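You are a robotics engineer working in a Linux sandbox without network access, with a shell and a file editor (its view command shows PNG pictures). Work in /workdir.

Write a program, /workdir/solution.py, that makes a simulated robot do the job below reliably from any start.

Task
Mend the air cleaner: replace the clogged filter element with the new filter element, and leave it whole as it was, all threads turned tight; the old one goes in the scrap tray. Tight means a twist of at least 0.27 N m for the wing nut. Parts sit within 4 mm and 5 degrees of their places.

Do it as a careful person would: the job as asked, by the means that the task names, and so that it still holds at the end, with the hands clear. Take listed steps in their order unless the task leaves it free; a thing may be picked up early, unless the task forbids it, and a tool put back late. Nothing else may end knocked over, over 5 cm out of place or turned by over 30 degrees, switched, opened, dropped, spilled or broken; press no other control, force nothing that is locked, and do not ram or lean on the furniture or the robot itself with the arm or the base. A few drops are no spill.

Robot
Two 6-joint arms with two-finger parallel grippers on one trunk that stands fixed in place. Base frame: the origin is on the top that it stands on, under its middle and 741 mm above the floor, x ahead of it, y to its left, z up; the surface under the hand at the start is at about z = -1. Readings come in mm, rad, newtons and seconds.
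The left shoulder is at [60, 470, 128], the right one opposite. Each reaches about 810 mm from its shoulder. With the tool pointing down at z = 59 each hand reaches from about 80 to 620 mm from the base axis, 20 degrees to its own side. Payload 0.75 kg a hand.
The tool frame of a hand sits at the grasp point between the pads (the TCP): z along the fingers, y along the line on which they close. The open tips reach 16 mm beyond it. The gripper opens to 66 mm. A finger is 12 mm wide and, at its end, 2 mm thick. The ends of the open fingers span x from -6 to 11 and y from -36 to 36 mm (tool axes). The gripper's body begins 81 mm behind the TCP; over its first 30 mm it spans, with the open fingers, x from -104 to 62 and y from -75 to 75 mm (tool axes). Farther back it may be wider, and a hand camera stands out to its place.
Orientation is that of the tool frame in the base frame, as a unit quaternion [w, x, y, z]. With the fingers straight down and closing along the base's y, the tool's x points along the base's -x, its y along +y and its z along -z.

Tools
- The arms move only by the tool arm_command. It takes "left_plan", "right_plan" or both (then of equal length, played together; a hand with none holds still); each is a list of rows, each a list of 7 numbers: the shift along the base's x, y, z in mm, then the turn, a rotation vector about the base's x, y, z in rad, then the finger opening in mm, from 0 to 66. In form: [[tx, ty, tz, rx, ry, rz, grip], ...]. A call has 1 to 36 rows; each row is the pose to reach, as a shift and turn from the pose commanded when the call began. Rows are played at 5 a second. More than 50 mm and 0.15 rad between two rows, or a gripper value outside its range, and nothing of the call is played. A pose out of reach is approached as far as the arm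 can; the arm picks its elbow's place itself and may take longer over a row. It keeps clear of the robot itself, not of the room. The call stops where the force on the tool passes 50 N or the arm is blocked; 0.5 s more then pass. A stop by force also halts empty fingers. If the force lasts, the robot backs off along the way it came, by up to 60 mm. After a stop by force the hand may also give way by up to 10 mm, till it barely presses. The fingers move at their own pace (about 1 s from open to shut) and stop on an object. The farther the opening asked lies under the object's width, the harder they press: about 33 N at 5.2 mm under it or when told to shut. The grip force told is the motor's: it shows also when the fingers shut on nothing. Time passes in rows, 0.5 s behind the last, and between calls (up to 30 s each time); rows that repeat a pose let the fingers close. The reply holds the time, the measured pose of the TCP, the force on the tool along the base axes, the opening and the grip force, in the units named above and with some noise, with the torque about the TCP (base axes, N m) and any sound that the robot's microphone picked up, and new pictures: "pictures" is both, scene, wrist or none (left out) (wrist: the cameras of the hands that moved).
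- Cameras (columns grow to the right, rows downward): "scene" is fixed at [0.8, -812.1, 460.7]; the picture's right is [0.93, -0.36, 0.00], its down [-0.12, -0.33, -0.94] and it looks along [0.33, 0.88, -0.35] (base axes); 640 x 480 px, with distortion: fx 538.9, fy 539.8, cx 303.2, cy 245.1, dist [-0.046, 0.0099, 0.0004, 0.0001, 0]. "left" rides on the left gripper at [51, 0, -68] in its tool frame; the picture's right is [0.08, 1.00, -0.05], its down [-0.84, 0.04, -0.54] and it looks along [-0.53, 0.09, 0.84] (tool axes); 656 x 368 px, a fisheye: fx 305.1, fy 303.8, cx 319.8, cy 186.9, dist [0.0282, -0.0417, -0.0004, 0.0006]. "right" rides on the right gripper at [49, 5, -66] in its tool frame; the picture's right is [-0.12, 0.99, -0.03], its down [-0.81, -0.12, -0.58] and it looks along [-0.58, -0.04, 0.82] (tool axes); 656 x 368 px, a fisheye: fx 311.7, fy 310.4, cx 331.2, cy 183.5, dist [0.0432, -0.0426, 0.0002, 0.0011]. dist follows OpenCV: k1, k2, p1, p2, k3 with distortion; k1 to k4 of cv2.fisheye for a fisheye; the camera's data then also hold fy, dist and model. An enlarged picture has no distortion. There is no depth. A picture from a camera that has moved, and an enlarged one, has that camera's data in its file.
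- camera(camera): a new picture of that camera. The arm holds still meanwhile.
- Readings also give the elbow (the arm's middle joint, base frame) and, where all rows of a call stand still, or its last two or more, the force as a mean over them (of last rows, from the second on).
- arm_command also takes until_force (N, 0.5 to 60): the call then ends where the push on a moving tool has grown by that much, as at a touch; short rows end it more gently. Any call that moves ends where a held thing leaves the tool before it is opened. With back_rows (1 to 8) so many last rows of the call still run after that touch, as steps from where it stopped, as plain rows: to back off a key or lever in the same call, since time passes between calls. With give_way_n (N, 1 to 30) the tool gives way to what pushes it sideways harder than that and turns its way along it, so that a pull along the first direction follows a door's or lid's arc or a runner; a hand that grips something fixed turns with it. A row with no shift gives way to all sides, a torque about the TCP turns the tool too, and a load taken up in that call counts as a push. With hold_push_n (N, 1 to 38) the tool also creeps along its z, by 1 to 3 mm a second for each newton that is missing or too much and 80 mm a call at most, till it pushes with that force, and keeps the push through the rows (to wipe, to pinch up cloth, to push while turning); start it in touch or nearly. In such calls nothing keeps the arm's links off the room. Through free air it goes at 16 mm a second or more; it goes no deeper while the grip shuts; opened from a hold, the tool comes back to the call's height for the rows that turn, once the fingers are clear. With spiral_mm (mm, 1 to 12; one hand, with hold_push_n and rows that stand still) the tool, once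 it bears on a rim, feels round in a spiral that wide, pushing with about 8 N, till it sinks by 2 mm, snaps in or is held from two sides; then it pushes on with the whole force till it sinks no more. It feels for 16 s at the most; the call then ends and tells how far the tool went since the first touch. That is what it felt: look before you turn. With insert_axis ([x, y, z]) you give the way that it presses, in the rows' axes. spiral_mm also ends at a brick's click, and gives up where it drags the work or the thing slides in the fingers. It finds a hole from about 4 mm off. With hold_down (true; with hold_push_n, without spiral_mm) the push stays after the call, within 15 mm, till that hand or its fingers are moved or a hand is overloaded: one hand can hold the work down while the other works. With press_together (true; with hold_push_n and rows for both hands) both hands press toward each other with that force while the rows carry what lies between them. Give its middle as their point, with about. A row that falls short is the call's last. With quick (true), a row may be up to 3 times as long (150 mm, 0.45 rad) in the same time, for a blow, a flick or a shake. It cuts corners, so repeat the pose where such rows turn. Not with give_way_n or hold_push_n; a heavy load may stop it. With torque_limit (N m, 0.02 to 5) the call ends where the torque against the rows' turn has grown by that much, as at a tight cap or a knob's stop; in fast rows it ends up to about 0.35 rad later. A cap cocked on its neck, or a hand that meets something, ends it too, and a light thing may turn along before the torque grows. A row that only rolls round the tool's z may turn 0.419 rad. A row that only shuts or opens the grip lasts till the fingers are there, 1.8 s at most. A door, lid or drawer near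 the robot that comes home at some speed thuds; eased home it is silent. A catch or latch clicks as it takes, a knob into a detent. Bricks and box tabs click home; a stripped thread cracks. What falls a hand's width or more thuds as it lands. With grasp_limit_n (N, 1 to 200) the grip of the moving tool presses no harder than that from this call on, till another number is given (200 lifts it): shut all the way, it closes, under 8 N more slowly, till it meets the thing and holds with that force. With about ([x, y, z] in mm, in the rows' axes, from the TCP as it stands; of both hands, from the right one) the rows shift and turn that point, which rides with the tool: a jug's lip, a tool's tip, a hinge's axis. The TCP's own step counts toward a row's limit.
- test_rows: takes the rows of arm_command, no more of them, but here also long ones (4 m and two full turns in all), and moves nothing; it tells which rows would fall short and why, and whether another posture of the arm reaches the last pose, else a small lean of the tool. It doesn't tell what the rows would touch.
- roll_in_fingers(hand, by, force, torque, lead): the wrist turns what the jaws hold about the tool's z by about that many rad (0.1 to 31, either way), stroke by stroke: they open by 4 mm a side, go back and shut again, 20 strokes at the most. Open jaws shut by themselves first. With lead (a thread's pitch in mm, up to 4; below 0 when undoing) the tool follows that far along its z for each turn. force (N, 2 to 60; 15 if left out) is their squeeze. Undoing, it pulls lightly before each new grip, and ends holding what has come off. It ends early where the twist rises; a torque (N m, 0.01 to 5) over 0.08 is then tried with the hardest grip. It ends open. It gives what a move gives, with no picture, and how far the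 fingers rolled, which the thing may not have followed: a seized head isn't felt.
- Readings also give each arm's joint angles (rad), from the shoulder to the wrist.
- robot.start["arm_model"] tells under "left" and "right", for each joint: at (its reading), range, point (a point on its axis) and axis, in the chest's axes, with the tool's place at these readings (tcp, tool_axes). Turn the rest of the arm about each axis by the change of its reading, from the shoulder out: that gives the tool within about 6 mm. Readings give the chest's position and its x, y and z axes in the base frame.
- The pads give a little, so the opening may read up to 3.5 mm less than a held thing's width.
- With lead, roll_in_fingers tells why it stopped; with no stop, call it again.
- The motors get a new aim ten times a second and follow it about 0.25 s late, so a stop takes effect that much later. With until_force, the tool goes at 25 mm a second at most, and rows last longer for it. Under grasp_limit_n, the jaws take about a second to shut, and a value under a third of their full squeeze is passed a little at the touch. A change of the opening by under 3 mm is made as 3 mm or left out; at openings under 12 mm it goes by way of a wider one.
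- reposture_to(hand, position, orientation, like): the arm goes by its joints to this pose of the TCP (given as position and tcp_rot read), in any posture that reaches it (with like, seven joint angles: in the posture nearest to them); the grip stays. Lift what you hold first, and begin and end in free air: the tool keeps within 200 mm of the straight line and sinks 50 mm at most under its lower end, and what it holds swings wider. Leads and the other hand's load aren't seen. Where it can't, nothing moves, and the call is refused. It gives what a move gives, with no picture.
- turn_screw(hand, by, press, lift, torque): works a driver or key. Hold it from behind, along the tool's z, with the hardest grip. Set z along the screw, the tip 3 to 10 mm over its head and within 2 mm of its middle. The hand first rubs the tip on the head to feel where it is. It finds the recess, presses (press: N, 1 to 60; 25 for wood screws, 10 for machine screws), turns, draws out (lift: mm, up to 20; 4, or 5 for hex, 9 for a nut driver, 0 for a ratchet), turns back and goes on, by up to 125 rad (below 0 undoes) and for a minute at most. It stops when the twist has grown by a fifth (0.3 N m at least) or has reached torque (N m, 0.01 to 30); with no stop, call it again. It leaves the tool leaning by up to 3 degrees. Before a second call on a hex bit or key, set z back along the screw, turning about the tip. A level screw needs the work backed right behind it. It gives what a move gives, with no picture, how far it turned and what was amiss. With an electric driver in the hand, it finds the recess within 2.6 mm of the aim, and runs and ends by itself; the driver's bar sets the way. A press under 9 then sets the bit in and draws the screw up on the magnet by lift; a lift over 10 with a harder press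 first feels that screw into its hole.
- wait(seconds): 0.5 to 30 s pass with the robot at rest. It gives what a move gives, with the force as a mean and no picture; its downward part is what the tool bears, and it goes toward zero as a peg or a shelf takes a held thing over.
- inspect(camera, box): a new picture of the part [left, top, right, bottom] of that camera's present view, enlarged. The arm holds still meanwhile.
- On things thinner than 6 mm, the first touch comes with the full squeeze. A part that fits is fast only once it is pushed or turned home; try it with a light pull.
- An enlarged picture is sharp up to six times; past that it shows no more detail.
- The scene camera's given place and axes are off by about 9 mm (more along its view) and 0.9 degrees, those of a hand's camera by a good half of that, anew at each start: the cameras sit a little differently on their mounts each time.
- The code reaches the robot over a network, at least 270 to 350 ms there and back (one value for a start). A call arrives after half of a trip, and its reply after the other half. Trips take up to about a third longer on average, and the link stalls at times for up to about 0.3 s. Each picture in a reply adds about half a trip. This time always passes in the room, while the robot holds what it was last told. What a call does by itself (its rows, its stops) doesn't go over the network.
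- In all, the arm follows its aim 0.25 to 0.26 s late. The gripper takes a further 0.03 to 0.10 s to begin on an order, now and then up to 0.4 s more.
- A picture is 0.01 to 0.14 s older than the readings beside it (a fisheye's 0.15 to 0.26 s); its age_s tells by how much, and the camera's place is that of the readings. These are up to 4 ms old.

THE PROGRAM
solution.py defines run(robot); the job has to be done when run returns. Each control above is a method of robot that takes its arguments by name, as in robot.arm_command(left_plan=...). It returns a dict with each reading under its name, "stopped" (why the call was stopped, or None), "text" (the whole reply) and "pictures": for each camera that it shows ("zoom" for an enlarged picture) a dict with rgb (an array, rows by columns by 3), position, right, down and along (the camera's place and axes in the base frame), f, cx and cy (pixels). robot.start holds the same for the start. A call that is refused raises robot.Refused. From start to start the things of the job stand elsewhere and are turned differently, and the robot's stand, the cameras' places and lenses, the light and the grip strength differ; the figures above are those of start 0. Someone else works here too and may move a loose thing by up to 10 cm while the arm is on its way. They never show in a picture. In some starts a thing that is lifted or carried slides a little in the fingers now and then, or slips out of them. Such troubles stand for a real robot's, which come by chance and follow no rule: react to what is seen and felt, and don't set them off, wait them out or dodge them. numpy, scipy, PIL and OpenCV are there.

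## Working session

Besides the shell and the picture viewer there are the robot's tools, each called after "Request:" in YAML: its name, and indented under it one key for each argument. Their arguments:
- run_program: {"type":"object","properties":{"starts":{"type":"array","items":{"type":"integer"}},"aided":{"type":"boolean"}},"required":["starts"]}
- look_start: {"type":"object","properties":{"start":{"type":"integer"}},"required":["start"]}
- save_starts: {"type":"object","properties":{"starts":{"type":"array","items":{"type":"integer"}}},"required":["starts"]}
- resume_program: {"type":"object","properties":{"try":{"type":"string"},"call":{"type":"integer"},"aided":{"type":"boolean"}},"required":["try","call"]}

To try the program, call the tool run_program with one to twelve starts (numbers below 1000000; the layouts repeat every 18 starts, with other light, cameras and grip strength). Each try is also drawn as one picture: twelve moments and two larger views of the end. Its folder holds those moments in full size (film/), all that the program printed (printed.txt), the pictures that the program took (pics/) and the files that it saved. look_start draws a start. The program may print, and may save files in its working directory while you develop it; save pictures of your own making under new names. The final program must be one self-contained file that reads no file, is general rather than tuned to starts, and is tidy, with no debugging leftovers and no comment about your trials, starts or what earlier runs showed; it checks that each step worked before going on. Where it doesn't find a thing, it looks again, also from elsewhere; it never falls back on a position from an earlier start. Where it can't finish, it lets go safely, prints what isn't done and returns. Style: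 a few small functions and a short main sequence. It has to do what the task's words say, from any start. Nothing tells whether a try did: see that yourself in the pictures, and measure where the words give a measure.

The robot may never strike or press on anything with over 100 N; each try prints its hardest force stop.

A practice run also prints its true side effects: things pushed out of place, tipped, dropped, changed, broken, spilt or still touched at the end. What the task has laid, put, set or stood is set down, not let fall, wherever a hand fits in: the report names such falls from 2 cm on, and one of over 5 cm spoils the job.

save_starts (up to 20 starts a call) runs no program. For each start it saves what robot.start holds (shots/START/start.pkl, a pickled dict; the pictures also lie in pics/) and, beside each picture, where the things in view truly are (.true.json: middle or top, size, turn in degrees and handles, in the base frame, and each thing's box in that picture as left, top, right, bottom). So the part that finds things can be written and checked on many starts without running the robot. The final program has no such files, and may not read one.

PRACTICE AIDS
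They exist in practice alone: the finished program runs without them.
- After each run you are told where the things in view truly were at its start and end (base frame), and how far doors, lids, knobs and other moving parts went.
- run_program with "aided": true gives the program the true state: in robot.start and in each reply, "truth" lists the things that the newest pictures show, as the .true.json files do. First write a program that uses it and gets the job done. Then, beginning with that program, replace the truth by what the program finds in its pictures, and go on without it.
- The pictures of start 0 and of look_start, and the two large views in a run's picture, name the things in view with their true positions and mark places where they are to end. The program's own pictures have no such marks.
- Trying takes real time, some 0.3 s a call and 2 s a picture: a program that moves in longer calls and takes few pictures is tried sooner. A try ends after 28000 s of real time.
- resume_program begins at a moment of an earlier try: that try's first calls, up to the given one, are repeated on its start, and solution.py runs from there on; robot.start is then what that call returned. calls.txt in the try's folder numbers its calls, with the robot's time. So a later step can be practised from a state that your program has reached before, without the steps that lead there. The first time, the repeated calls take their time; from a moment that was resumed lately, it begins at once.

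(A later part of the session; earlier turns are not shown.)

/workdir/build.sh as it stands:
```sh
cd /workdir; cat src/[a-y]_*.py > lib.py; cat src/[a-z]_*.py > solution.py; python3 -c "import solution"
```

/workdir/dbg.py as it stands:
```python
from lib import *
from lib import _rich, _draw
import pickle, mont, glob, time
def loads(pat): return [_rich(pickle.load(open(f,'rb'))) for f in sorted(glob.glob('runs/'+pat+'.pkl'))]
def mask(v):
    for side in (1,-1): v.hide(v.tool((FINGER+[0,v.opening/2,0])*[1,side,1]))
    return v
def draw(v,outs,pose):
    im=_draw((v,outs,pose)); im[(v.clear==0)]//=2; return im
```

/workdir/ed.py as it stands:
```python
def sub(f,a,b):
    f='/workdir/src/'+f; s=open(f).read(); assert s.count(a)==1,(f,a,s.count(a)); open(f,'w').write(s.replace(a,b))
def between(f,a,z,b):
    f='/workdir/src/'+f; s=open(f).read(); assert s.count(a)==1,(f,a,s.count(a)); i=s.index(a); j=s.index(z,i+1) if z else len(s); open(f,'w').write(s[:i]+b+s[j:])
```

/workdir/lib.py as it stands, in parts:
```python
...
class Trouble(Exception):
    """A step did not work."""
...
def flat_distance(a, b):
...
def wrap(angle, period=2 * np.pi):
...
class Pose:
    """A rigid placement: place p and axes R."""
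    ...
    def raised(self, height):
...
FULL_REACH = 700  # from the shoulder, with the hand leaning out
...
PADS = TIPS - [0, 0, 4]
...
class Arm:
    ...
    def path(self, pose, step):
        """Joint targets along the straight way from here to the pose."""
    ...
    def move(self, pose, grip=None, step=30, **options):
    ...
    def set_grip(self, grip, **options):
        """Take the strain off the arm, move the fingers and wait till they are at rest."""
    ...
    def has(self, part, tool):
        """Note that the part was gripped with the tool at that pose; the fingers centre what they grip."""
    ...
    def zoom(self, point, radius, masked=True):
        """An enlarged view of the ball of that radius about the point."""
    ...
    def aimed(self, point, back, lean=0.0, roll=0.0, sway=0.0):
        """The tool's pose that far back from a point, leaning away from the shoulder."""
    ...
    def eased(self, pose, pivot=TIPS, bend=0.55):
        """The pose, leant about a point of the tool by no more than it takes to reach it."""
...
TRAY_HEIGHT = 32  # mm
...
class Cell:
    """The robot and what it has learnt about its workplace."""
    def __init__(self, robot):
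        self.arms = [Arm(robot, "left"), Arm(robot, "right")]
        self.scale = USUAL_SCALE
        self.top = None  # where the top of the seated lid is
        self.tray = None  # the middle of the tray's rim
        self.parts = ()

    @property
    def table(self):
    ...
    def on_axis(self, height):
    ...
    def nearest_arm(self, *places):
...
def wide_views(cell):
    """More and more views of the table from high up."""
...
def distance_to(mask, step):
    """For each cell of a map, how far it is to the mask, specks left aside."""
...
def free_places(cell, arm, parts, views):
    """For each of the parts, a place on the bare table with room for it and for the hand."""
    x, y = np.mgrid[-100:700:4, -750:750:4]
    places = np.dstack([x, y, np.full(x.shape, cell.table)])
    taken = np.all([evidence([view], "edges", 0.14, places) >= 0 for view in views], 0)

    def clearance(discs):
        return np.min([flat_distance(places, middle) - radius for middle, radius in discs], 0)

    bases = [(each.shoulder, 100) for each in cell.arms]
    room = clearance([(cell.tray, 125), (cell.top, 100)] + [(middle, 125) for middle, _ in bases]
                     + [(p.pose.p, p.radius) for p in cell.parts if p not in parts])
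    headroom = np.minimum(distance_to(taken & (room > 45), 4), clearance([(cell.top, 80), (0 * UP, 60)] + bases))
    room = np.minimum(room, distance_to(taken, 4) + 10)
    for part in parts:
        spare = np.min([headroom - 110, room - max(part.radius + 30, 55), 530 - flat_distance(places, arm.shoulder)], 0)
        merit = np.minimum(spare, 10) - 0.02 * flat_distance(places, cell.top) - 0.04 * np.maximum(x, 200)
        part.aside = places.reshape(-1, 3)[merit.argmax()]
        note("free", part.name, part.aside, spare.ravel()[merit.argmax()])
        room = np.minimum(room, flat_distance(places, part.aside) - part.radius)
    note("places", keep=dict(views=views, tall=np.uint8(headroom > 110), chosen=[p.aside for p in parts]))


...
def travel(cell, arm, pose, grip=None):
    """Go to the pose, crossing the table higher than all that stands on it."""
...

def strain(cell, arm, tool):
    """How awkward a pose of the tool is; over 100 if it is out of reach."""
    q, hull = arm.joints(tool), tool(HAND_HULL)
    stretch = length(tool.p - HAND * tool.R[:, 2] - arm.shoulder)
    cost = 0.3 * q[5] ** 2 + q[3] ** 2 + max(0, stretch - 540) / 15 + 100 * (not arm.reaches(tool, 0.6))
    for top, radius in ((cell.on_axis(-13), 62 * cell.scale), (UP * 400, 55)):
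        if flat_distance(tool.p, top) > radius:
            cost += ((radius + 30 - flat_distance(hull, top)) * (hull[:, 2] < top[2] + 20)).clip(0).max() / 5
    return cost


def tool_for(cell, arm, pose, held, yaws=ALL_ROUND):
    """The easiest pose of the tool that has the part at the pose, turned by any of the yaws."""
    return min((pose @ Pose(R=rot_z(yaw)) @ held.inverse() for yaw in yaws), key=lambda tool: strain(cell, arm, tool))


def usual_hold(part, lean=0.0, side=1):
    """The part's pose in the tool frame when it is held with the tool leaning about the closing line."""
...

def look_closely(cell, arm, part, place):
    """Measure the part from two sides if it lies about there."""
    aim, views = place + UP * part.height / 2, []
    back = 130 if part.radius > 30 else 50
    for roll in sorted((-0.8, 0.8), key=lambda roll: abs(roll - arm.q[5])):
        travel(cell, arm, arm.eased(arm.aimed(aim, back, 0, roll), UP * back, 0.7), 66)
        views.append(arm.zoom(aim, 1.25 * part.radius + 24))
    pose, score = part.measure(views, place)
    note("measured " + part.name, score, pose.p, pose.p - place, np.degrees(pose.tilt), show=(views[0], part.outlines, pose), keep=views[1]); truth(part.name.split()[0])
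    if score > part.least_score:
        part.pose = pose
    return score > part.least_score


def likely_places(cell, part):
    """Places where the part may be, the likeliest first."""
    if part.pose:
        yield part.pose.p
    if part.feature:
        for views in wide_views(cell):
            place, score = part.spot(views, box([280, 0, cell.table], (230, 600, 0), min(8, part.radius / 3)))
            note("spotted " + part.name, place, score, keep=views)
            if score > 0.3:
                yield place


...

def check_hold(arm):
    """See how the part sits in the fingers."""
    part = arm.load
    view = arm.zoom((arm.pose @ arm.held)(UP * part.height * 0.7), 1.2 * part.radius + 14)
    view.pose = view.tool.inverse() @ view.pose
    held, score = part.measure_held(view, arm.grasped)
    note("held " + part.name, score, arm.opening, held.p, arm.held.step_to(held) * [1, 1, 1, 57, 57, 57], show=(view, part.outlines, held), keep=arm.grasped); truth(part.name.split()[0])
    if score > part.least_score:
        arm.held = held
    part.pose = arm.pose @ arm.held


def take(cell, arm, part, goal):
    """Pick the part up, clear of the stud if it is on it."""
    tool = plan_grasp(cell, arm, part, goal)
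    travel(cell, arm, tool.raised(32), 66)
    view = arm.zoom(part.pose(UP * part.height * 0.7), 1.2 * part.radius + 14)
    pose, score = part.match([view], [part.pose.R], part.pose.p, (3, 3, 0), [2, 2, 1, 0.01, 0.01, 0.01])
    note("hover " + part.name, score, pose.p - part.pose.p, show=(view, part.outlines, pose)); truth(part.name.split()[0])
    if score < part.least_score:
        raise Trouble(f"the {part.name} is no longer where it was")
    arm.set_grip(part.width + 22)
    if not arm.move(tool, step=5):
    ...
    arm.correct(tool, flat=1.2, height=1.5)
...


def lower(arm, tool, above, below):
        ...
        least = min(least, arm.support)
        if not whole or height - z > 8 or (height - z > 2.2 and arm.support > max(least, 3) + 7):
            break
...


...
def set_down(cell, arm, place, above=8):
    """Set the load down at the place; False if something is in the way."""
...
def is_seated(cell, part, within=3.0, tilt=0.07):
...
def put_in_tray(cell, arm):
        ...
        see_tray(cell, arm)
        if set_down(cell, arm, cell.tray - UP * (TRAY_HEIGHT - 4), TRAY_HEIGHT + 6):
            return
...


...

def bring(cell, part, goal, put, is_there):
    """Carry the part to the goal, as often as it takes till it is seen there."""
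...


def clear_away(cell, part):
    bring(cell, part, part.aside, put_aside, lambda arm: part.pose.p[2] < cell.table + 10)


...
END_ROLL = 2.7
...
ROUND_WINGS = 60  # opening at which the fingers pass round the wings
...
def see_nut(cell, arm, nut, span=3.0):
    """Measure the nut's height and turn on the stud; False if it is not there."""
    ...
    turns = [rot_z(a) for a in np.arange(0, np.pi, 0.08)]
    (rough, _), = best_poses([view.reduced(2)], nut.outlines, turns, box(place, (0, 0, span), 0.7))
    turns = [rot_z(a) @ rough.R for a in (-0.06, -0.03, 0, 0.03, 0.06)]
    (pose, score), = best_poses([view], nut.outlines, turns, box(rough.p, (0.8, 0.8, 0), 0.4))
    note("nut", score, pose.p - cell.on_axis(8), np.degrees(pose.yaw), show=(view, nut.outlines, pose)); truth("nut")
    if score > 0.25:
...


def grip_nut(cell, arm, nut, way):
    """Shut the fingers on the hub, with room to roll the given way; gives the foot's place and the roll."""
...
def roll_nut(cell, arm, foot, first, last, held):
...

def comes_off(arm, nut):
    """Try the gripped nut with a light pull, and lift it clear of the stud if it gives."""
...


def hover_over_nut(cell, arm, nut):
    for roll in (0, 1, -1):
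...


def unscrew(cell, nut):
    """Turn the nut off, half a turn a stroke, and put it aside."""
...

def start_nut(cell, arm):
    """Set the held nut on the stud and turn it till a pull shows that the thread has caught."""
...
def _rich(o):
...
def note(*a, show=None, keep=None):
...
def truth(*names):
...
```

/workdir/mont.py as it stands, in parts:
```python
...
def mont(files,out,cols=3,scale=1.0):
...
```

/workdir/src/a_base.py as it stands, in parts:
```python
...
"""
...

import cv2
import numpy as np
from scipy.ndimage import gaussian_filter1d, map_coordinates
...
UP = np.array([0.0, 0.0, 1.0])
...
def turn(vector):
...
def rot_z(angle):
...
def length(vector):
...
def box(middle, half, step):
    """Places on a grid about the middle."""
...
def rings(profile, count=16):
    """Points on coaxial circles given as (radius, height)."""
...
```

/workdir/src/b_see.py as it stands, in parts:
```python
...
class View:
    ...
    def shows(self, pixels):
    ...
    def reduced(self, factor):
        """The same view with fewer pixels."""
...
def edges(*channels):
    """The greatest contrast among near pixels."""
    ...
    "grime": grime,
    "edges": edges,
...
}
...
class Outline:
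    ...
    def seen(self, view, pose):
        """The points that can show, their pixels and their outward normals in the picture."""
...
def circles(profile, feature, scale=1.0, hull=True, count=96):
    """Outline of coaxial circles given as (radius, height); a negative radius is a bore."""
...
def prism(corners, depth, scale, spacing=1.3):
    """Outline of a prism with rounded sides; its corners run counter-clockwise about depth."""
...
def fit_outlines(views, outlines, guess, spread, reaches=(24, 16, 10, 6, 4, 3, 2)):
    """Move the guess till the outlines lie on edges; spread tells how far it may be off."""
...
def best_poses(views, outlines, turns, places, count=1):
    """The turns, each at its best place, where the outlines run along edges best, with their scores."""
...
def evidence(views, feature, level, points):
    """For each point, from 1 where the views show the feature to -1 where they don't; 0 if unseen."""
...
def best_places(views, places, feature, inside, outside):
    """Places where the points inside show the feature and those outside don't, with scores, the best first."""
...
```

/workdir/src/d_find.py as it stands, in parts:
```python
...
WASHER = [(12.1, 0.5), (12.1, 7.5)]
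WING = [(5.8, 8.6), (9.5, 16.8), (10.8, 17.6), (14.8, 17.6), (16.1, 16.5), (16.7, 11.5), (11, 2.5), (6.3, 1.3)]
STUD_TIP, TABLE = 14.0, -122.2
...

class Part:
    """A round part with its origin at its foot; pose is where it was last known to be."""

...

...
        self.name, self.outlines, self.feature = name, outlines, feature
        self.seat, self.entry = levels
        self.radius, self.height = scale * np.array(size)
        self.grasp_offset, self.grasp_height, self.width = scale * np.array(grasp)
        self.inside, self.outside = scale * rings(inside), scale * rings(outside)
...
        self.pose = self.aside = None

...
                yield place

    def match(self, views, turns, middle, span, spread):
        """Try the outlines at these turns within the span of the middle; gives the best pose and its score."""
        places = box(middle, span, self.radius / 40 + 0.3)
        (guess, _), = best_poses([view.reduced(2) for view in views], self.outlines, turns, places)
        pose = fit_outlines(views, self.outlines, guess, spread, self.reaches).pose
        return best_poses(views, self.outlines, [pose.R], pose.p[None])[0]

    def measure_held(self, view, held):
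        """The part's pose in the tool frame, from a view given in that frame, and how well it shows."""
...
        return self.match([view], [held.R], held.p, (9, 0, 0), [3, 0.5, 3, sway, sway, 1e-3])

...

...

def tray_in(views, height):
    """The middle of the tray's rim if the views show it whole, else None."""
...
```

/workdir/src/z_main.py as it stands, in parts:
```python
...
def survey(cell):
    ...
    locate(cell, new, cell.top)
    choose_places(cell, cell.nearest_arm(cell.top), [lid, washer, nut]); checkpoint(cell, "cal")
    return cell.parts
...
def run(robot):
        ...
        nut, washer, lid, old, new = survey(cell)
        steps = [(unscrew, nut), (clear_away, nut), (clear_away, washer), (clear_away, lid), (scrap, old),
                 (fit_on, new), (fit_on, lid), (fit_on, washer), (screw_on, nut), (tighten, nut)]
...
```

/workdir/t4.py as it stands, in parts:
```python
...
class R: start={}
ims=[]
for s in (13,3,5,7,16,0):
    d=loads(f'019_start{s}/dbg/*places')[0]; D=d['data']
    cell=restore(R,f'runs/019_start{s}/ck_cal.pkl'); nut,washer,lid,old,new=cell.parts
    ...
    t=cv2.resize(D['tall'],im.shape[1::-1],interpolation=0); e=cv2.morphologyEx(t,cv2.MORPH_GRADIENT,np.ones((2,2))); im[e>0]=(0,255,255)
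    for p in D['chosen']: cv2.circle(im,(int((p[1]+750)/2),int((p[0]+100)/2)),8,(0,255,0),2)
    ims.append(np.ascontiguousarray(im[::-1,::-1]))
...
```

View /tmp/m.jpg

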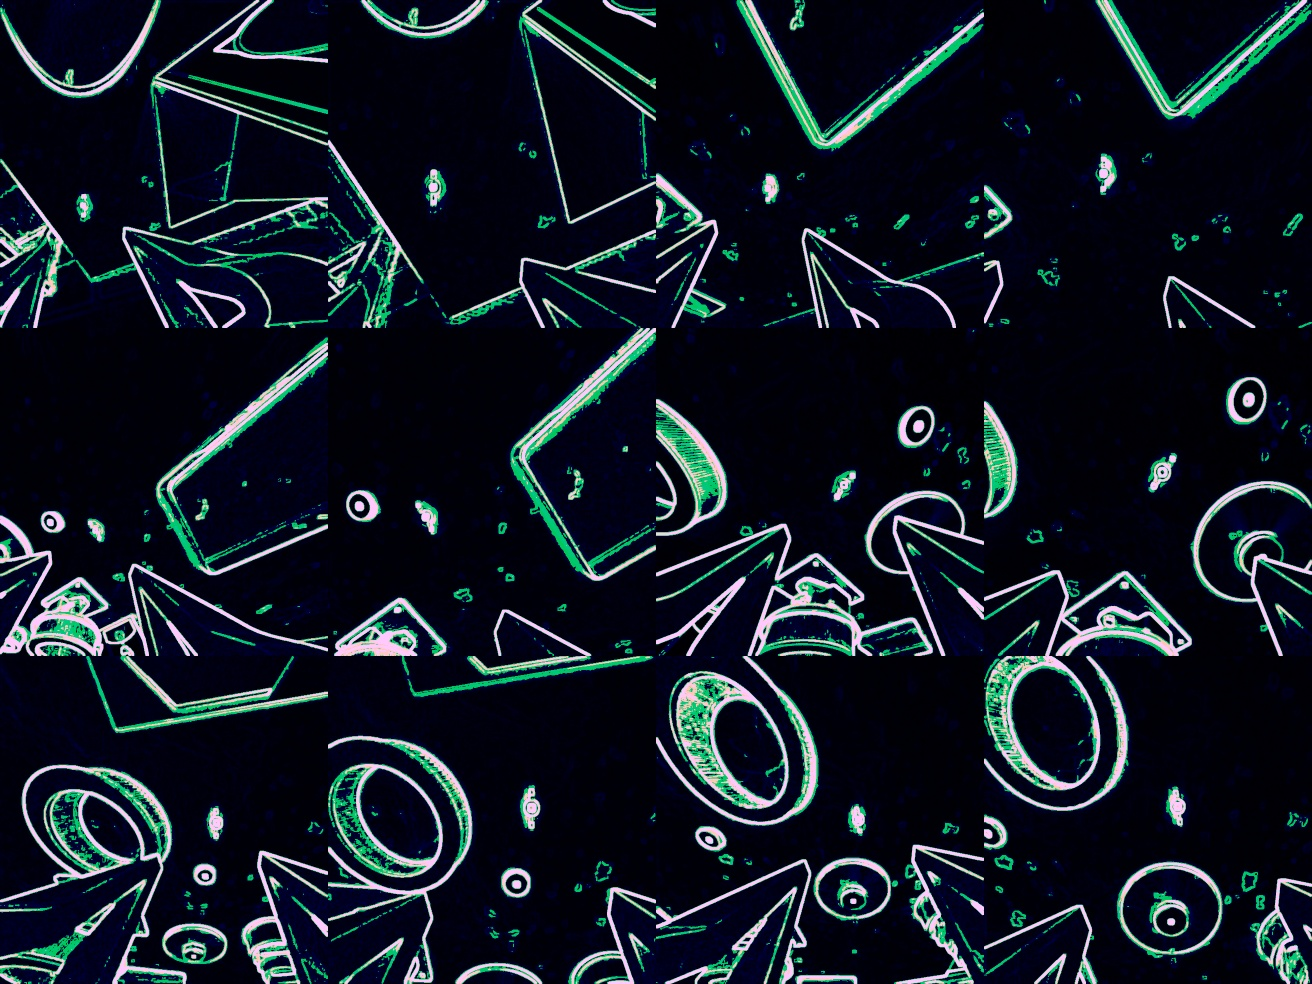

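```bash
cd /workdir
cat > /tmp/e.py <<'E'
import sys; sys.path.insert(0,'/workdir')
from ed import *
sub('b_see.py','''    "edges": edges,''','''    "edges": edges,
    "glint": lambda r, g, b: 0.65 * edges(r, g, b),''')
between('d_find.py','class Part:','def tray_in(','''class Part:
    """A round part with its origin at its foot; pose is where it was last known to be."""

    reaches, least_score, least_hint = (10, 8, 6, 4, 3, 2), 0.48, 0.2

    def __init__(self, name, scale, levels, size, grasp, outlines, feature, inside, outside):
        self.name, self.outlines, self.feature = name, outlines, feature
        self.seat, self.entry = levels
        self.radius, self.height = scale * np.array(size)
        self.grasp_offset, self.grasp_height, self.width = scale * np.array(grasp)
        self.inside, self.outside = scale * rings(inside), scale * rings(outside)
        self.large = self.radius > 30
        self.pose = self.aside = None

    def hints(self, views, places):
        """Those of the places where something that looks like the part shows."""
        for place, score in islice(best_places(views, places, self.feature, self.inside, self.outside), 3):
            note("hint " + self.name, place, score)
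            if score > self.least_hint:
                yield place

    def match(self, views, turns, middle, span, spread):
        """Try the outlines at these turns within the span of the middle; gives the best pose and its score."""
        places = box(middle, span, self.radius / 40 + 0.3)
        (guess, _), = best_poses([view.reduced(2) for view in views], self.outlines, turns, places)
        pose = fit_outlines(views, self.outlines, guess, spread, self.reaches).pose
        return best_poses(views, self.outlines, [pose.R], pose.p[None])[0]

    def measure_held(self, view, held):
        """The part's pose in the tool frame, from a view given in that frame, and how well it shows."""
        sway = 0.1 if self.large else 0.01
        return self.match([view], [held.R], held.p, (9, 0, 0), [3, 0.5, 3, sway, sway, 1e-3])

    def lies(self):
        """Sets of turns that the part may lie in, the likeliest first."""
        yield [np.eye(3)]
        yield [turn(tilt) for tilt in rings([(0.15, 0), (0.35, 0)], 8)]

    def refine(self, views, rough):
        pose, score = self.match(views, [rough.R], rough.p, [self.radius / 20 + 1] * 3, [4, 4, 4, 0.1, 0.1, 1e-3])
        colours = {name: evidence(views, name, 0.15, pose(self.inside)).mean() > 0 for name in ("red", "blue")}
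        return pose, score * all(shows == (name == self.feature) for name, shows in colours.items())

    def measure(self, views, around):
        """The part's pose in close views of about where it lies, and how well it shows."""
        small, found = [view.reduced(6) for view in views], []
        span, step = self.radius / 2 + 8, self.radius / 20 + 1
        for rise, turns in product((0, 12 + self.radius / 5), self.lies()):
            roughs = best_poses(small, self.outlines, turns, box(around, (span, span, step + rise), step), 4)
            found += [self.refine(views, rough) for rough, _ in roughs]
            pose, score = max(found, key=lambda each: each[1])
            if score > 1.2 * self.least_score:
                break
        return pose, score


class Nut(Part):
    """The wing nut; it mirrors what is near, so it is known by its edges alone."""

    reaches, least_score, least_hint = (6, 4, 3, 2), 0.33, 0.65

    def __init__(self, scale):
        bore = circles([(-2.94, 8.1), (-2.94, 0.6)], None, scale, False, 20)
        bore.faces = np.repeat([(UP, UP), (-UP, -UP)], 20, 0)
        hub = prism(rings([(6.5, 0.3)], 30), (0, 0, 8.1), scale)
        wings = [prism([(end * r, -1.7 * end, z) for r, z in WING], (0, 3.4 * end, 0), scale) for end in (1, -1)]
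        super().__init__("wing nut", scale, (8, STUD_TIP), (17, 17.6), (0, 6, 12), [bore, hub, *wings],
                         "glint", [(3, 6), (6.5, 6)], [(25, 6), (30, 6)])

    def lies(self):
        yield [rot_z(a) for a in np.arange(0, np.pi, 0.12)]

    def refine(self, views, rough):
        turns = [rot_z(a) @ rough.R for a in (-0.06, 0, 0.06)]
        return self.match(views, turns, rough.p, (1.7, 1.7, 2.5), [1, 1, 1, 0.01, 0.01, 0.1])

    def measure_held(self, view, held):
        turns = [held.R @ rot_z(a) for a in np.arange(-0.55, 0.56, 0.05)]
        return self.match([view], turns, held.p, (7, 1, 0), [1.5, 1, 1.5, 0.01, 0.01, 0.1])


def make_parts(scale):
    def element(name, feature, edge):
        outlines = [circles([(54.3, 35.5), (-39.6, 35.5)], edge, scale, False)]
        return Part(name, scale, (-53.5, -45.3), (54.3, 35.5), (47, 24, 14), outlines, feature,
                    [(43, 35.5), (51, 35.5)], [(20, 35.5), (61, 35.5), (70, 35.5)])

    washer = Part("sealing washer", scale, (0, STUD_TIP), (12, 8), (0, 6.3, 23),
                  [circles(WASHER, "red", scale, count=48), circles([(-2.9, 8)], None, scale, False, 24)],
                  "red", [(6, 8), (10, 8)], [(17, 4), (21, 4)])
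    lid = Part("lid", scale, (-24, STUD_TIP - 6), (61, 24), (0, 16.5, 40),
               [circles([(61, 0), (59.1, 8.8)], "blue", scale),
                circles([(18.5, 24.2), (-2.9, 24.2)], None, scale, False, 24)],
               "blue", [(26, 11), (42, 10), (56, 9)], [(68, 4), (78, 4)])
    return Nut(scale), washer, lid, element("clogged element", "grime", None), element("new element", "red", "red")


''')
sub('a_base.py','import cv2\n','from itertools import islice, product\n\nimport cv2\n')
E
python3 /tmp/e.py; sh build.sh
cat > t6.py <<'E'
from dbg import *
import sys,lib
lib.note=lambda *a,**k:None
rng=np.random.default_rng(0)
idx=dict(wing=0,sealing=1,lid=2,clogged=3,new=4)
for name in sys.argv[2:]:
    fs=sorted(glob.glob(f'runs/{sys.argv[1]}/dbg/*measured_{name}*.pkl')); seen={}; out=[]
    for f in fs:
        r=f.split('/')[1]; seen[r]=seen.get(r,0)+1
        if seen[r]>3: continue
        d=_rich(pickle.load(open(f,'rb'))); D=d['data']; part=make_parts(d['cell']['scale'])[idx[name]]
        views=[D['view'],D['keep']]; old=D['poses'][0]
        t=time.time(); pose,score=part.measure(views,old.p+rng.uniform(-1,1,3)*[part.radius/2+4,part.radius/2+4,2]); t=time.time()-t
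        h=next(best_places(views,box(pose.p,(20,20,0),4),part.feature,part.inside,part.outside))
        out.append((score,length(pose.p-old.p),t,h[1]))
        if score<1.25*part.least_score or length(pose.p-old.p)>1.5 or h[1]<part.least_hint+0.1: print(' ',f[5:-4],round(score,2),pose.p-old.p,round(np.degrees(pose.tilt),1),round(t,1),'hint',round(h[1],2))
    print(name,len(out),np.median(out,0),flush=True)
E
(timeout 560 python3 t6.py '021_*' clogged new lid > /tmp/a.txt 2>&1 &) ; timeout 560 python3 t6.py '021_*' sealing wing; sleep 5; cat /tmp/a.txt
```

```text
Traceback (most recent call last):
  File "/workdir/t6.py", line 11, in <module>
    d=_rich(pickle.load(open(f,'rb'))); D=d['data']; part=make_parts(d['cell']['scale'])[idx[name]]
      ^^^^^
NameError: name '_rich' is not definedTraceback (most recent call last):
  File "/workdir/t6.py", line 11, in <module>
    d=_rich(pickle.load(open(f,'rb'))); D=d['data']; part=make_parts(d['cell']['scale'])[idx[name]]
      ^^^^^
NameError: name '_rich' is not defined
```

```bash
cd /workdir && echo "def load(f): return _rich(pickle.load(open(f,'rb')))" >> dbg.py && sed -i "s/_rich(pickle.load(open(f,'rb')))/load(f)/" t6.py; export OMP_NUM_THREADS=1; timeout 560 python3 t6.py '021_*' clogged new lid > /tmp/a.txt 2>&1 & timeout 560 python3 t6.py '021_*' sealing wing; wait; cat /tmp/a.txt
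```

```text
  021_start8/dbg/111_measured_sealing_washer 0.0 [18.09 -0.94  1.07] 0.4 3.4 hint -0.75
sealing 22 [0.7  0.01 0.11 1.  ]
  021_start1/dbg/031_measured_wing_nut 0.19 [-14.25  -4.32   5.75] 0.1 8.1 hint -0.38
  021_start1/dbg/033_measured_wing_nut 0.2 [-12.32   1.48   1.59] 0.1 7.9 hint -0.32
  021_start1/dbg/035_measured_wing_nut 0.17 [  3.38  -2.54 -19.38] 0.1 7.9 hint 0.15
  021_start10/dbg/059_measured_wing_nut 0.44 [-0.05  0.04  0.08] 0.1 1.6 hint -0.25
  021_start11/dbg/069_measured_wing_nut 0.16 [0.12 0.81 1.45] 0.1 8.7 hint -0.31
  021_start11/dbg/071_measured_wing_nut 0.17 [-0.01 -0.04  0.06] 0.1 8.6 hint -0.18
  021_start11/dbg/073_measured_wing_nut 0.16 [ -7.98   4.63 -12.79] 0.1 8.7 hint -0.02
  021_start12/dbg/064_measured_wing_nut 0.51 [-0.03 -0.01  0.12] 0.2 1.2 hint -0.27
  021_start12/dbg/124_measured_wing_nut 0.48 [-0.05 -0.06  0.14] 0.2 1.2 hint -0.24
  021_start12/dbg/134_measured_wing_nut 0.64 [ 0.01  0.02 -0.09] 0.3 1.2 hint 0.14
  021_start15/dbg/065_measured_wing_nut 0.55 [ 0.01 -0.02 -0.11] 0.2 1.5 hint -0.15
  021_start15/dbg/116_measured_wing_nut 0.55 [-0.05 -0.02 -0.1 ] 0.2 1.5 hint -0.23
  021_start15/dbg/126_measured_wing_nut 0.61 [ 0.03 -0.04 -0.2 ] 0.3 1.5 hint 0.04
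  021_start17/dbg/059_measured_wing_nut 0.49 [-0.    0.08 -0.18] 0.1 1.4 hint -0.24
  021_start17/dbg/111_measured_wing_nut 0.48 [-0.05  0.05 -0.23] 0.2 1.5 hint -0.22
  021_start17/dbg/121_measured_wing_nut 0.6 [-0.   0.  -0.1] 0.2 1.4 hint 0.1
  021_start2/dbg/057_measured_wing_nut 0.53 [-0.05 -0.02  0.11] 0.0 1.5 hint -0.26
  021_start2/dbg/109_measured_wing_nut 0.61 [ 0.02 -0.01 -0.1 ] 0.1 1.5 hint -0.24
  021_start2/dbg/119_measured_wing_nut 0.61 [-0.01  0.05  0.28] 0.1 1.5 hint 0.03
  021_start4/dbg/048_measured_wing_nut 0.26 [  1.03  11.   -19.51] 0.0 9.0 hint 0.04
  021_start4/dbg/050_measured_wing_nut 0.11 [ 0.76  0.53 -0.85] 0.1 8.7 hint -0.3
  021_start4/dbg/052_measured_wing_nut 0.22 [  2.51   6.34 -17.21] 0.1 8.6 hint 0.41
  021_start6/dbg/061_measured_wing_nut 0.53 [-0.    0.03 -0.01] 0.1 1.3 hint -0.19
  021_start6/dbg/112_measured_wing_nut 0.54 [ 0.03 -0.03 -0.07] 0.2 1.3 hint -0.19
  021_start6/dbg/122_measured_wing_nut 0.64 [-0.01  0.01  0.  ] 0.2 1.2 hint 0.15
  021_start8/dbg/069_measured_wing_nut 0.25 [ 0.01  0.04 -0.37] 0.1 8.1 hint -0.34
  021_start8/dbg/122_measured_wing_nut 0.25 [ 0.18 -0.12 -0.84] 0.2 8.0 hint -0.41
  021_start8/dbg/132_measured_wing_nut 0.63 [-0.03  0.26  0.49] 0.2 1.2 hint 0.46
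  021_start9/dbg/062_measured_wing_nut 0.46 [-0.04  0.03  0.01] 0.2 1.4 hint -0.1
wing 29 [ 0.48  0.2   1.48 -0.19]
  021_start10/dbg/074_measured_clogged_element 0.91 [ 2.85 -7.87 -7.27] 0.3 0.2 hint 0.7
  021_start10/dbg/085_measured_clogged_element 0.91 [ 2.09 -7.2  -6.3 ] 0.1 0.1 hint 0.66
  021_start10/dbg/096_measured_clogged_element 0.91 [ 1.23 -2.37 -0.88] 0.1 0.1 hint 0.6
  021_start12/dbg/087_measured_clogged_element 0.85 [ 0.01 -0.04 -0.06] 0.7 0.1 hint -0.72
  021_start15/dbg/080_measured_clogged_element 0.94 [ 1.69 -5.7  -5.42] 0.7 0.1 hint 0.71
  021_start15/dbg/087_measured_clogged_element 0.96 [-0.02 -0.07  0.07] 0.2 0.1 hint -0.51
  021_start17/dbg/082_measured_clogged_element 0.87 [-0.05 -0.04  0.  ] 0.2 0.1 hint -0.08
  021_start6/dbg/083_measured_clogged_element 0.96 [0.   0.   0.01] 0.5 0.1 hint -0.87
  021_start8/dbg/091_measured_clogged_element 0.89 [-0.01 -0.01 -0.01] 0.1 0.1 hint -0.29
clogged 18 [0.91 0.08 0.14 0.68]
new 23 [0.97 0.02 0.12 1.  ]
lid 22 [0.81 0.01 0.14 0.96]
```

```bash
cd /workdir; grep -A1 "^#\(69\|111\|112\|113\|114\|122\|124\) " runs/021_start8/log.txt | tr -s ' ' | cut -c1-140; python3 - <<'E'
from dbg import *
ims=[]
for n,i in (('069',0),('122',0),('111',1)):
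    d=loads(f'021_start8/dbg/{n}*')[0]; D=d['data']; p=make_parts(d['cell']['scale'])[i]
    for v in (D['view'],D['keep']): ims.append(draw(v,p.outlines,D['poses'][0]))
    print(best_poses([D['view']],p.outlines,[D['poses'][0].R],D['poses'][0].p[None])[0][1],best_poses([D['keep']],p.outlines,[D['poses'][0].R],D['poses'][0].p[None])[0][1])
mont.mont(ims,'/tmp/m.jpg',3,0.6)
E
```

```text
#69 c241 t481 measured wing nut 0.49 [279.09 496.39 -5.45] [-1.77 -1.9 -3.69] 0.22
 truth wing nut [278.0, 497.0, 7.0] yaw 11.0 tilt 0 [-3.0, 17.0]
--
#111 c479 t866 measured sealing washer 0.0 [135.55 256.46 -4.73] [-21.39 -18.83 0. ] 0.0
 truth sealing washer [152.0, 187.0, 1.0] yaw 178.0 tilt 0 [-3.0, 5.0]
#112 c483 t874 spotted sealing washer [157.7 185.71 -1.75] 0.78
#113 c488 t886 measured sealing washer 0.75 [153.37 187.67 -4.04] [-4.33 1.96 -2.29] 0.34
 truth sealing washer [152.0, 187.0, 1.0] yaw 178.0 tilt 0 [-3.0, 5.0]
#114 c488 t886 grasp sealing washer left lean 0.1 cost 1.9 [-1.25 0.03 2.33 0. 0.7 -0.01]
#115 c490 t889 hover sealing washer 0.72 [-0.25 0.15 0.22]
--
#122 c530 t956 measured wing nut 0.5 [278.8 496.43 -5.04] [-0.28 0.04 0.41] 0.24
 truth wing nut [278.0, 497.0, 7.0] yaw 11.0 tilt 0 [-3.0, 17.0]
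--
#124 c532 t960 hover wing nut 0.5 [0.05 0.19 0.33]
 truth wing nut [278.0, 497.0, 7.0] yaw 11.0 tilt 0 [-3.0, 17.0]
0.4120546546533334 0.5608695483177155
0.5294023229500886 0.4555953359744533
0.009617238011350022 0.021232883687100343
```

View /tmp/m.jpg

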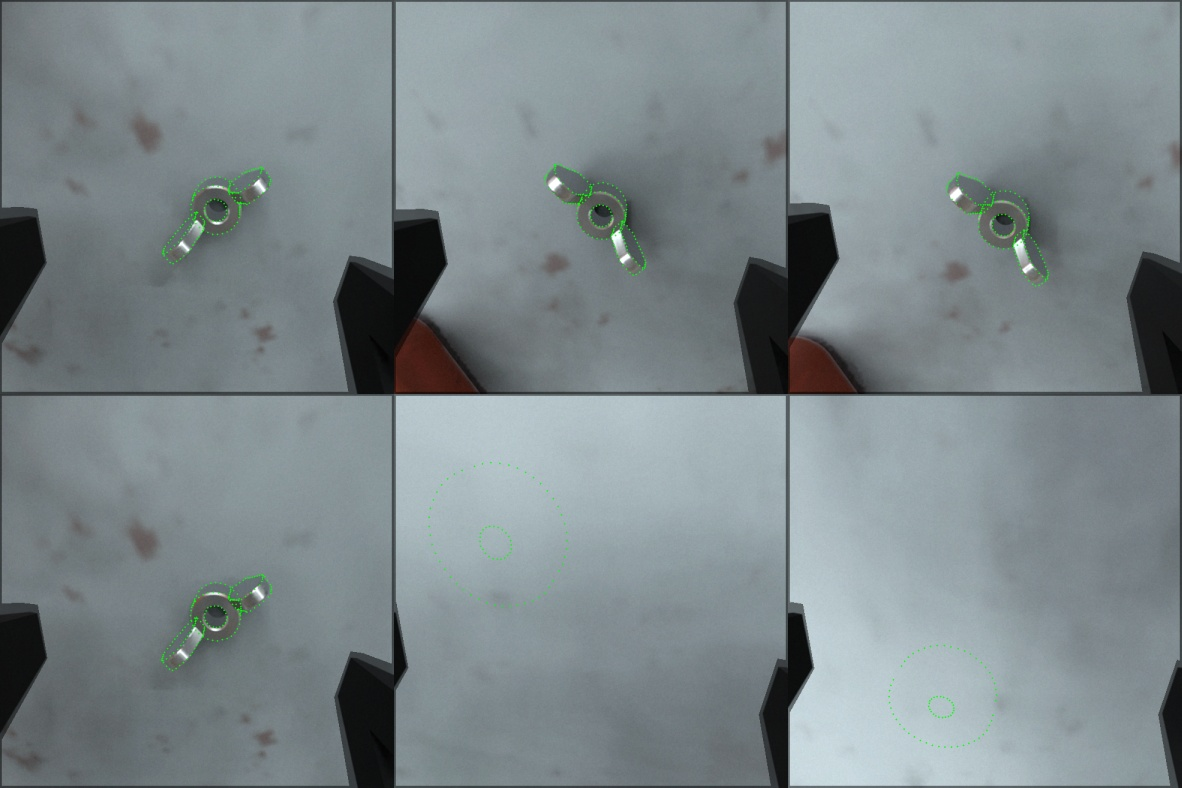

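```bash
cd /workdir && cat > /tmp/e.py <<'E'
import sys; sys.path.insert(0,'/workdir')
from ed import *
sub('d_find.py','view.reduced(6)','view.reduced(4)')
sub('d_find.py','span, step = self.radius / 2 + 8, self.radius / 20 + 1','span, step = self.radius / 2 + 6, self.radius / 18 + 0.4')
sub('d_find.py','product((0, 12 + self.radius / 5), self.lies())','product((4.5, 12 + self.radius / 5), self.lies())')
sub('d_find.py','(span, span, step + rise)','(span, span, rise)')
sub('e_cell.py','''        self.parts = ()
''','''        self.parts = ()
        self.open_table = None  # the places on the table that a hand can get at
''')
sub('e_cell.py','''    headroom = np.minimum(distance_to(taken & (room > 45), 4), clearance([(cell.top, 80), (0 * UP, 60)] + bases))
''','''    headroom = np.minimum(distance_to(taken & (room > 45), 4), clearance([(0 * UP, 60)] + bases))
    if cell.open_table is None:
        _, areas = cv2.connectedComponents(np.uint8(headroom > 20))
        cell.open_table = places[areas == areas.flat[flat_distance(places, cell.top).argmin()]]
    headroom = np.minimum(headroom, clearance([(cell.top, 80)]))
''')
between('f_handle.py','''    for top, radius in ((cell.on_axis(-13)''','def tool_for(','''    for top, radius in obstacles(cell):
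        if flat_distance(tool.p, top) > radius:
            cost += ((radius + 30 - flat_distance(hull, top)) * (hull[:, 2] < top[2] + 15)).clip(0).max() / 5
    return cost


''')
sub('f_handle.py','''def strain(''','''def obstacles(cell):
    """What stands on the table, as upright cylinders (middle of the top, radius)."""
    loose = [(part.pose.p + UP * part.height, part.radius) for part in cell.parts if part.pose.p[2] < cell.table + 15]
    return [(cell.on_axis(-13), 62 * cell.scale), (UP * 400, 55), (cell.tray, 100)] + loose


def strain(''')
between('f_handle.py','def look_closely(','def check_hold(','''def look_down(cell, arm, aim, back, radius):
    """Views of a place from two sides, with the tool that far above it."""
    views = []
    for roll in sorted((-0.8, 0.8), key=lambda roll: abs(roll - arm.q[5])):
        travel(cell, arm, arm.eased(arm.aimed(aim, back, 0, roll), UP * back, 0.7), 66)
        views.append(arm.zoom(aim, radius))
    return views


def look_closely(cell, arm, part, place):
    """Measure the part if it lies about there."""
    for _ in range(2):
        back = 130 if part.large else 65
        views = look_down(cell, arm, place + UP * part.height / 2, back, 1.25 * part.radius + 24)
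        pose, score = part.measure(views, place)
        note("measured " + part.name, score, pose.p, pose.p - place, np.degrees(pose.tilt), show=(views[0], part.outlines, pose), keep=views[1]); truth(part.name.split()[0])
        if score < part.least_score:
            return False
        if length(pose.p - place) < 12:
            break
        place = pose.p
    part.pose = pose
    return True


def ground(cell, part, places):
    """The places at the height where the part would come to rest."""
    off_axis = flat_distance(places, cell.top) / cell.scale
    on_cleaner = cell.on_axis(part.seat + 8 if part.large else -8)[2]
    return np.c_[places[:, :2], np.where(off_axis < 60, on_cleaner, cell.table)]


def likely_places(cell, part):
    """Places where the part may be: where it was, then what shows farther and farther from there."""
    if cell.open_table is None:
        for views in wide_views(cell):
            yield from part.hints(views, box([280, 0, cell.table], (230, 600, 0), 8))
        return
    last = part.pose.p
    if flat_distance(last, cell.top) < 30:
        yield cell.on_axis(part.seat)
    yield ground(cell, part, last[None])[0]
    places = ground(cell, part, cell.open_table)
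    aims = places[[190 < min(flat_distance(arm.shoulder, place) for arm in cell.arms) < 560 for place in places]]
    for _ in range(20):
        aim = aims[flat_distance(aims, last).argmin()]
        views = look_down(cell, cell.nearest_arm(aim), np.r_[aim[:2], cell.table], 250, 140 + part.radius)
        note("search", aim, show=(views[0],), keep=views[1]); truth(part.name.split()[0])
        yield from part.hints(views, places[flat_distance(places, aim) < 170])
        aims = aims[flat_distance(aims, aim) > 150]
        if not len(aims):
            return


def locate(cell, part, goal):
    """Find the part anew, and give the arm that suits it and the goal best."""
    for place in likely_places(cell, part):
        arm = cell.nearest_arm(place, goal)
        if flat_distance(arm.shoulder, place) < FULL_REACH and look_closely(cell, arm, part, place):
            return arm
    raise Trouble(f"the {part.name} was not found")


''')
sub('f_handle.py','''    if score > part.least_score:
        arm.held = held''','''    if score > 0.3:
        arm.held = held''')
sub('f_handle.py','''        if not whole or height - z > 8 or (height - z > 2.2 and arm.support > max(least, 3) + 7):''','''        if not whole or height - z > 8 or arm.support > max(least, 3) + (7 if height - z > 2.2 else 13):''')
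sub('f_handle.py','''        if set_down(cell, arm, cell.tray - UP * (TRAY_HEIGHT - 4), TRAY_HEIGHT + 6):''','''        floor = cell.tray - UP * (TRAY_HEIGHT - 4)
        room_for_finger = 0.08 * (floor - tool_for(cell, arm, Pose(floor), arm.held).p) * [1, 1, 0]
        if set_down(cell, arm, floor + room_for_finger, TRAY_HEIGHT + 6):''')
sub('f_handle.py','def bring(cell, part, goal, put, is_there):','def bring(cell, part, goal, put, is_there, get=take):')
sub('f_handle.py','''            take(cell, arm, part, goal)
            put(''','''            get(cell, arm, part, goal)
            put(''')
sub('f_handle.py','''def clear_away(cell, part):
    bring(cell, part, part.aside, put_aside, lambda arm: part.pose.p[2] < cell.table + 10)''','''def take_off(cell, part, get=take):
    bring(cell, part, part.aside, put_aside, lambda arm: part.pose.p[2] < cell.table + 10, get)''')
between('g_nut.py','''    (rough, _), = best_poses([view.reduced(2)], nut.outlines''','''    note("nut"''','''    (rough, _), = best_poses([view.reduced(4)], nut.outlines, turns, box(place, (2, 2, span), 1))
    turns = [rot_z(a) @ rough.R for a in (-0.06, -0.03, 0, 0.03, 0.06)]
    beside = np.outer(np.arange(-2.4, 2.5, 0.4), view.tool.R[:, 1] * [1, 1, 0])
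    places = box(place, (0.5, 0.5, span), 0.5)[:, None] + beside
    (pose, score), = best_poses([view.reduced(2)], nut.outlines, turns, places.reshape(-1, 3))
''')
between('g_nut.py','def comes_off(','def hover_over_nut','''def comes_off(arm, nut, pull=17):
    """Try the gripped nut with a light pull (N, friction included), and lift it clear of the stud if it gives."""
    start, arm.load = arm.pose, None
    for rise in range(1, 20, 2):
        arm.move(arm.eased(start.raised(rise), PADS, 0.45), step=3, contact=True)
        gives = arm.pose.p[2] > start.p[2] + 3
        if gives or arm.support < -pull:
            break
    note("pull", rise, arm.pose.p[2] - start.p[2], arm.support, arm.opening)
    if gives and arm.move(arm.eased(start.raised(26), PADS, 0.45), step=3, contact=True):
        if arm.opening > 0.7 * nut.width:
            arm.has(nut, start)
    return arm.load is nut


''')
between('g_nut.py','def unscrew(','def start_nut(','''def turn_off(cell, arm, nut, goal):
    """Turn the nut, half a turn a stroke, till it lifts off the stud."""
    if not is_seated(cell, nut, 8):
        return take(cell, arm, nut, goal)
    hover_over_nut(cell, arm, nut)
    for stroke in range(24):
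        foot, roll = grip_nut(cell, arm, nut, -1)
        if 0.7 * nut.width < arm.opening < 1.4 * nut.width:
            roll_nut(cell, arm, foot, roll, -END_ROLL, usual_hold(nut))
            nut.pose = Pose(nut.pose.p, rot_z(arm.pose.yaw))
            may_be_off = stroke > 5 or nut.pose.p[2] > cell.on_axis(nut.seat)[2] + 1.2
            if may_be_off and comes_off(arm, nut, 12 + stroke / 2):
                return
        arm.set_grip(ROUND_WINGS)
        if not see_nut(cell, arm, nut):
            hover_over_nut(cell, arm, nut)
    raise Trouble("the wing nut would not come off")


def unscrew(cell, nut):
    take_off(cell, nut, turn_off)


''')
sub('z_main.py','[(unscrew, nut), (clear_away, nut), (clear_away, washer), (clear_away, lid), (scrap, old),','[(unscrew, nut), (take_off, washer), (take_off, lid), (scrap, old),')
sub('z_main.py','[lid, washer, nut]','[lid, nut, washer]')
sub('e_cell.py','''        spare = np.min([headroom - 110, room - max(part.radius + 30, 55), 530 - flat_distance(places, arm.shoulder)], 0)
''','''        reach = (530 if part.large else 480) - flat_distance(places, arm.shoulder)
        spare = np.min([headroom - 110, room - max(part.radius + 30, 55), reach], 0)
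''')
E
python3 /tmp/e.py; sh build.sh; cp src/z_main.py main_full.py
cat > t7.py <<'E'
from dbg import *
import lib,sys
lib.note=lambda *a,**k:res.append(a); lib.truth=lambda *a:None
class A: pass
for s in (2,11,17,4,8):
    out=[]
    for d in loads(f'021_start{s}/dbg/???_nut'):
        res=[]; cell=Cell.__new__(Cell); cell.__dict__.update(d['cell']); nut=make_parts(cell.scale)[0]; nut.pose=d['data']['poses'][0]
        arm=A(); arm.zoom=lambda *a: d['data']['view']; t=time.time(); see_nut(cell,arm,nut); t=time.time()-t
        T=d['truth']['wing nut']; out.append((res[0][1],res[0][2][2]-(T['foot_top_z'][0]-d['truth']['sealing washer']['foot_top_z'][1]),wrap(res[0][3]-T['yaw'],180)))
    out=np.array(out); print(s,len(out),'min',out.min(0),'max',out.max(0),'sd',out.std(0),round(t,1))
E
export OMP_NUM_THREADS=1; python3 t7.py > /tmp/a.txt 2>&1 & python3 t6.py '021_start[289]' wing sealing clogged | grep -v "hint -*0.[0-9]*$" ; python3 t4.py; wait; cat /tmp/a.txt; python3 t6.py '021_start8' wing
```

```text
wing 7 [ 0.53  0.19  3.42 -0.14]
sealing 8 [0.68 0.02 0.21 1.  ]
clogged 7 [0.89 0.08 0.18 0.79]
2 20 min [ 0.3  -2.7  -2.76] max [0.6 1.  6.6] sd [0.08 0.86 2.04] 0.3
11 12 min [ 0.45 -2.4  -3.47] max [ 0.6  -0.5   0.04] sd [0.05 0.54 0.95] 0.3
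17 23 min [ 0.39 -2.65 -1.5 ] max [0.67 0.35 1.33] sd [0.05 0.76 0.84] 0.4
4 6 min [ 0.41 -3.2  -1.08] max [ 0.57 -0.2   3.24] sd [0.05 1.25 1.4 ] 0.4
8 25 min [ 0.51 -2.6  -1.76] max [ 0.7  -0.4   0.54] sd [0.07 0.53 0.59] 0.4
  021_start8/dbg/069_measured_wing_nut 0.47 [-0.06 -0.    0.23] 0.3 4.8 hint -0.28
  021_start8/dbg/122_measured_wing_nut 0.49 [ 0.08  0.01 -0.19] 0.3 4.5 hint -0.34
  021_start8/dbg/132_measured_wing_nut 0.63 [-0.01  0.11  0.19] 0.1 4.3 hint 0.42
wing 3 [ 0.49  0.22  4.48 -0.28]Traceback (most recent call last):
  File "/workdir/t4.py", line 10, in <module>
    free_places(cell,cell.nearest_arm(cell.top),[lid,washer,nut],D['views']); D=got; print()
    ~~~~~~~~~~~^^^^^^^^^^^^^^^^^^^^^^^^^^^^^^^^^^^^^^^^^^^^^^^^^^^^^^^^^^^^^
  File "/workdir/lib.py", line 929, in free_places
    if cell.open_table is None:
       ^^^^^^^^^^^^^^^
AttributeError: 'Cell' object has no attribute 'open_table'
```

```bash
cd /workdir && cat > /tmp/e.py <<'E'
import sys; sys.path.insert(0,'/workdir')
from ed import *
between('g_nut.py','''    turns = [rot_z(a) for a in np.arange(0, np.pi, 0.08)]''','''    note("nut"''','''    roughs = best_poses([view.reduced(4)], nut.outlines, next(nut.lies()), box(place, (2, 2, span), 1), 2)
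    pose, score = max((nut.refine([view], rough) for rough, _ in roughs), key=lambda found: found[1])
''')
E
python3 /tmp/e.py; sh build.sh; sed -i "s/got={}/got={}; cell.open_table=None/; s/\[lid,washer,nut\]/[lid,nut,washer]/; s/    for p in D\['chosen'\]/    for p in cell.open_table: im[int(p[0]+100)\/\/2,int(p[1]+750)\/\/2]=(255,0,0)\n    for p in D['chosen']/" t4.py; python3 t7.py > /tmp/a.txt 2>&1 & sed -i 's/(13,3,5,7,16,0)/(13,1,2,4,6,8,9,10,11,12,15,17)/; s/019_start{s}/{"019" if s==13 else "021"}_start{s}/g; s/,2,0.7)/,3,0.6)/' t4.py; python3 t4.py | sed 's/  */ /g; s/free //g'; wait; cat /tmp/a.txt
```

```text
lid [ 272. -614. -9.87] 4.59|wing nut [ 264. -402. -9.87] 5.09|sealing washer [ 264. -474. -9.87] -5.86|
lid [172. -86. -3.42] 10.0|wing nut [ 200. -218. -3.42] 12.98|sealing washer [ 116. -206. -3.42] 10.47|
lid [168. 182. -2.29] 10.09|wing nut [260. 562. -2.29] 10.23|sealing washer [348. 562. -2.29] 10.99|
lid [ 160. -194. -5.16] 10.61|wing nut [ 280. -474. -5.16] 10.04|sealing washer [ 260. -562. -5.16] 10.15|
lid [200. 162. -4.3] 10.07|wing nut [164. 282. -4.3] 4.47|sealing washer [272. 530. -4.3] 10.33|
lid [168. 150. -4.58] 10.43|wing nut [156. 278. -4.58] 3.94|sealing washer [280. 498. -4.58] 11.79|
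lid [160. 98. -1.65] 10.19|wing nut [108. 230. -1.65] 11.22|sealing washer [276. 522. -1.65] 12.15|
lid [ 84. -174. -2.3] 4.24|wing nut [ 272. -406. -2.3] 11.0|sealing washer [ 280. -494. -2.3] 11.32|
lid [136. 154. -10.51] 10.17|wing nut [272. 534. -10.51] 10.67|sealing washer [360. 534. -10.51] 11.0|
lid [ 124. -222. -0.11] 10.53|wing nut [ 272. -402. -0.11] 10.57|sealing washer [ 208. -318. -0.11] 2.15|
lid [ 264. -346. -5.12] 2.97|wing nut [ 240. -598. -5.12] 10.65|sealing washer [ 264. -526. -5.12] 0.78|
lid [176. 42. -8.45] 3.51|wing nut [ 136. -146. -8.45] 10.45|sealing washer [ 284. -298. -8.45] 11.79|
2 20 min [ 0.5  -4.02 -2.02] max [ 0.69 -0.28 -0.87] sd [0.05 1.04 0.28] 0.2
11 12 min [ 0.59 -4.09 -1.77] max [ 0.7  -0.   -0.78] sd [0.03 1.02 0.33] 0.2
17 23 min [ 0.51 -5.03 -1.45] max [ 0.74 -0.02  0.27] sd [0.05 1.07 0.42] 0.2
4 6 min [ 0.59 -4.35 -0.9 ] max [ 0.68 -0.55 -0.03] sd [0.03 1.15 0.3 ] 0.2
8 25 min [ 0.56 -3.66 -1.38] max [ 0.72 -0.53 -0.01] sd [0.05 0.62 0.37] 0.2
```

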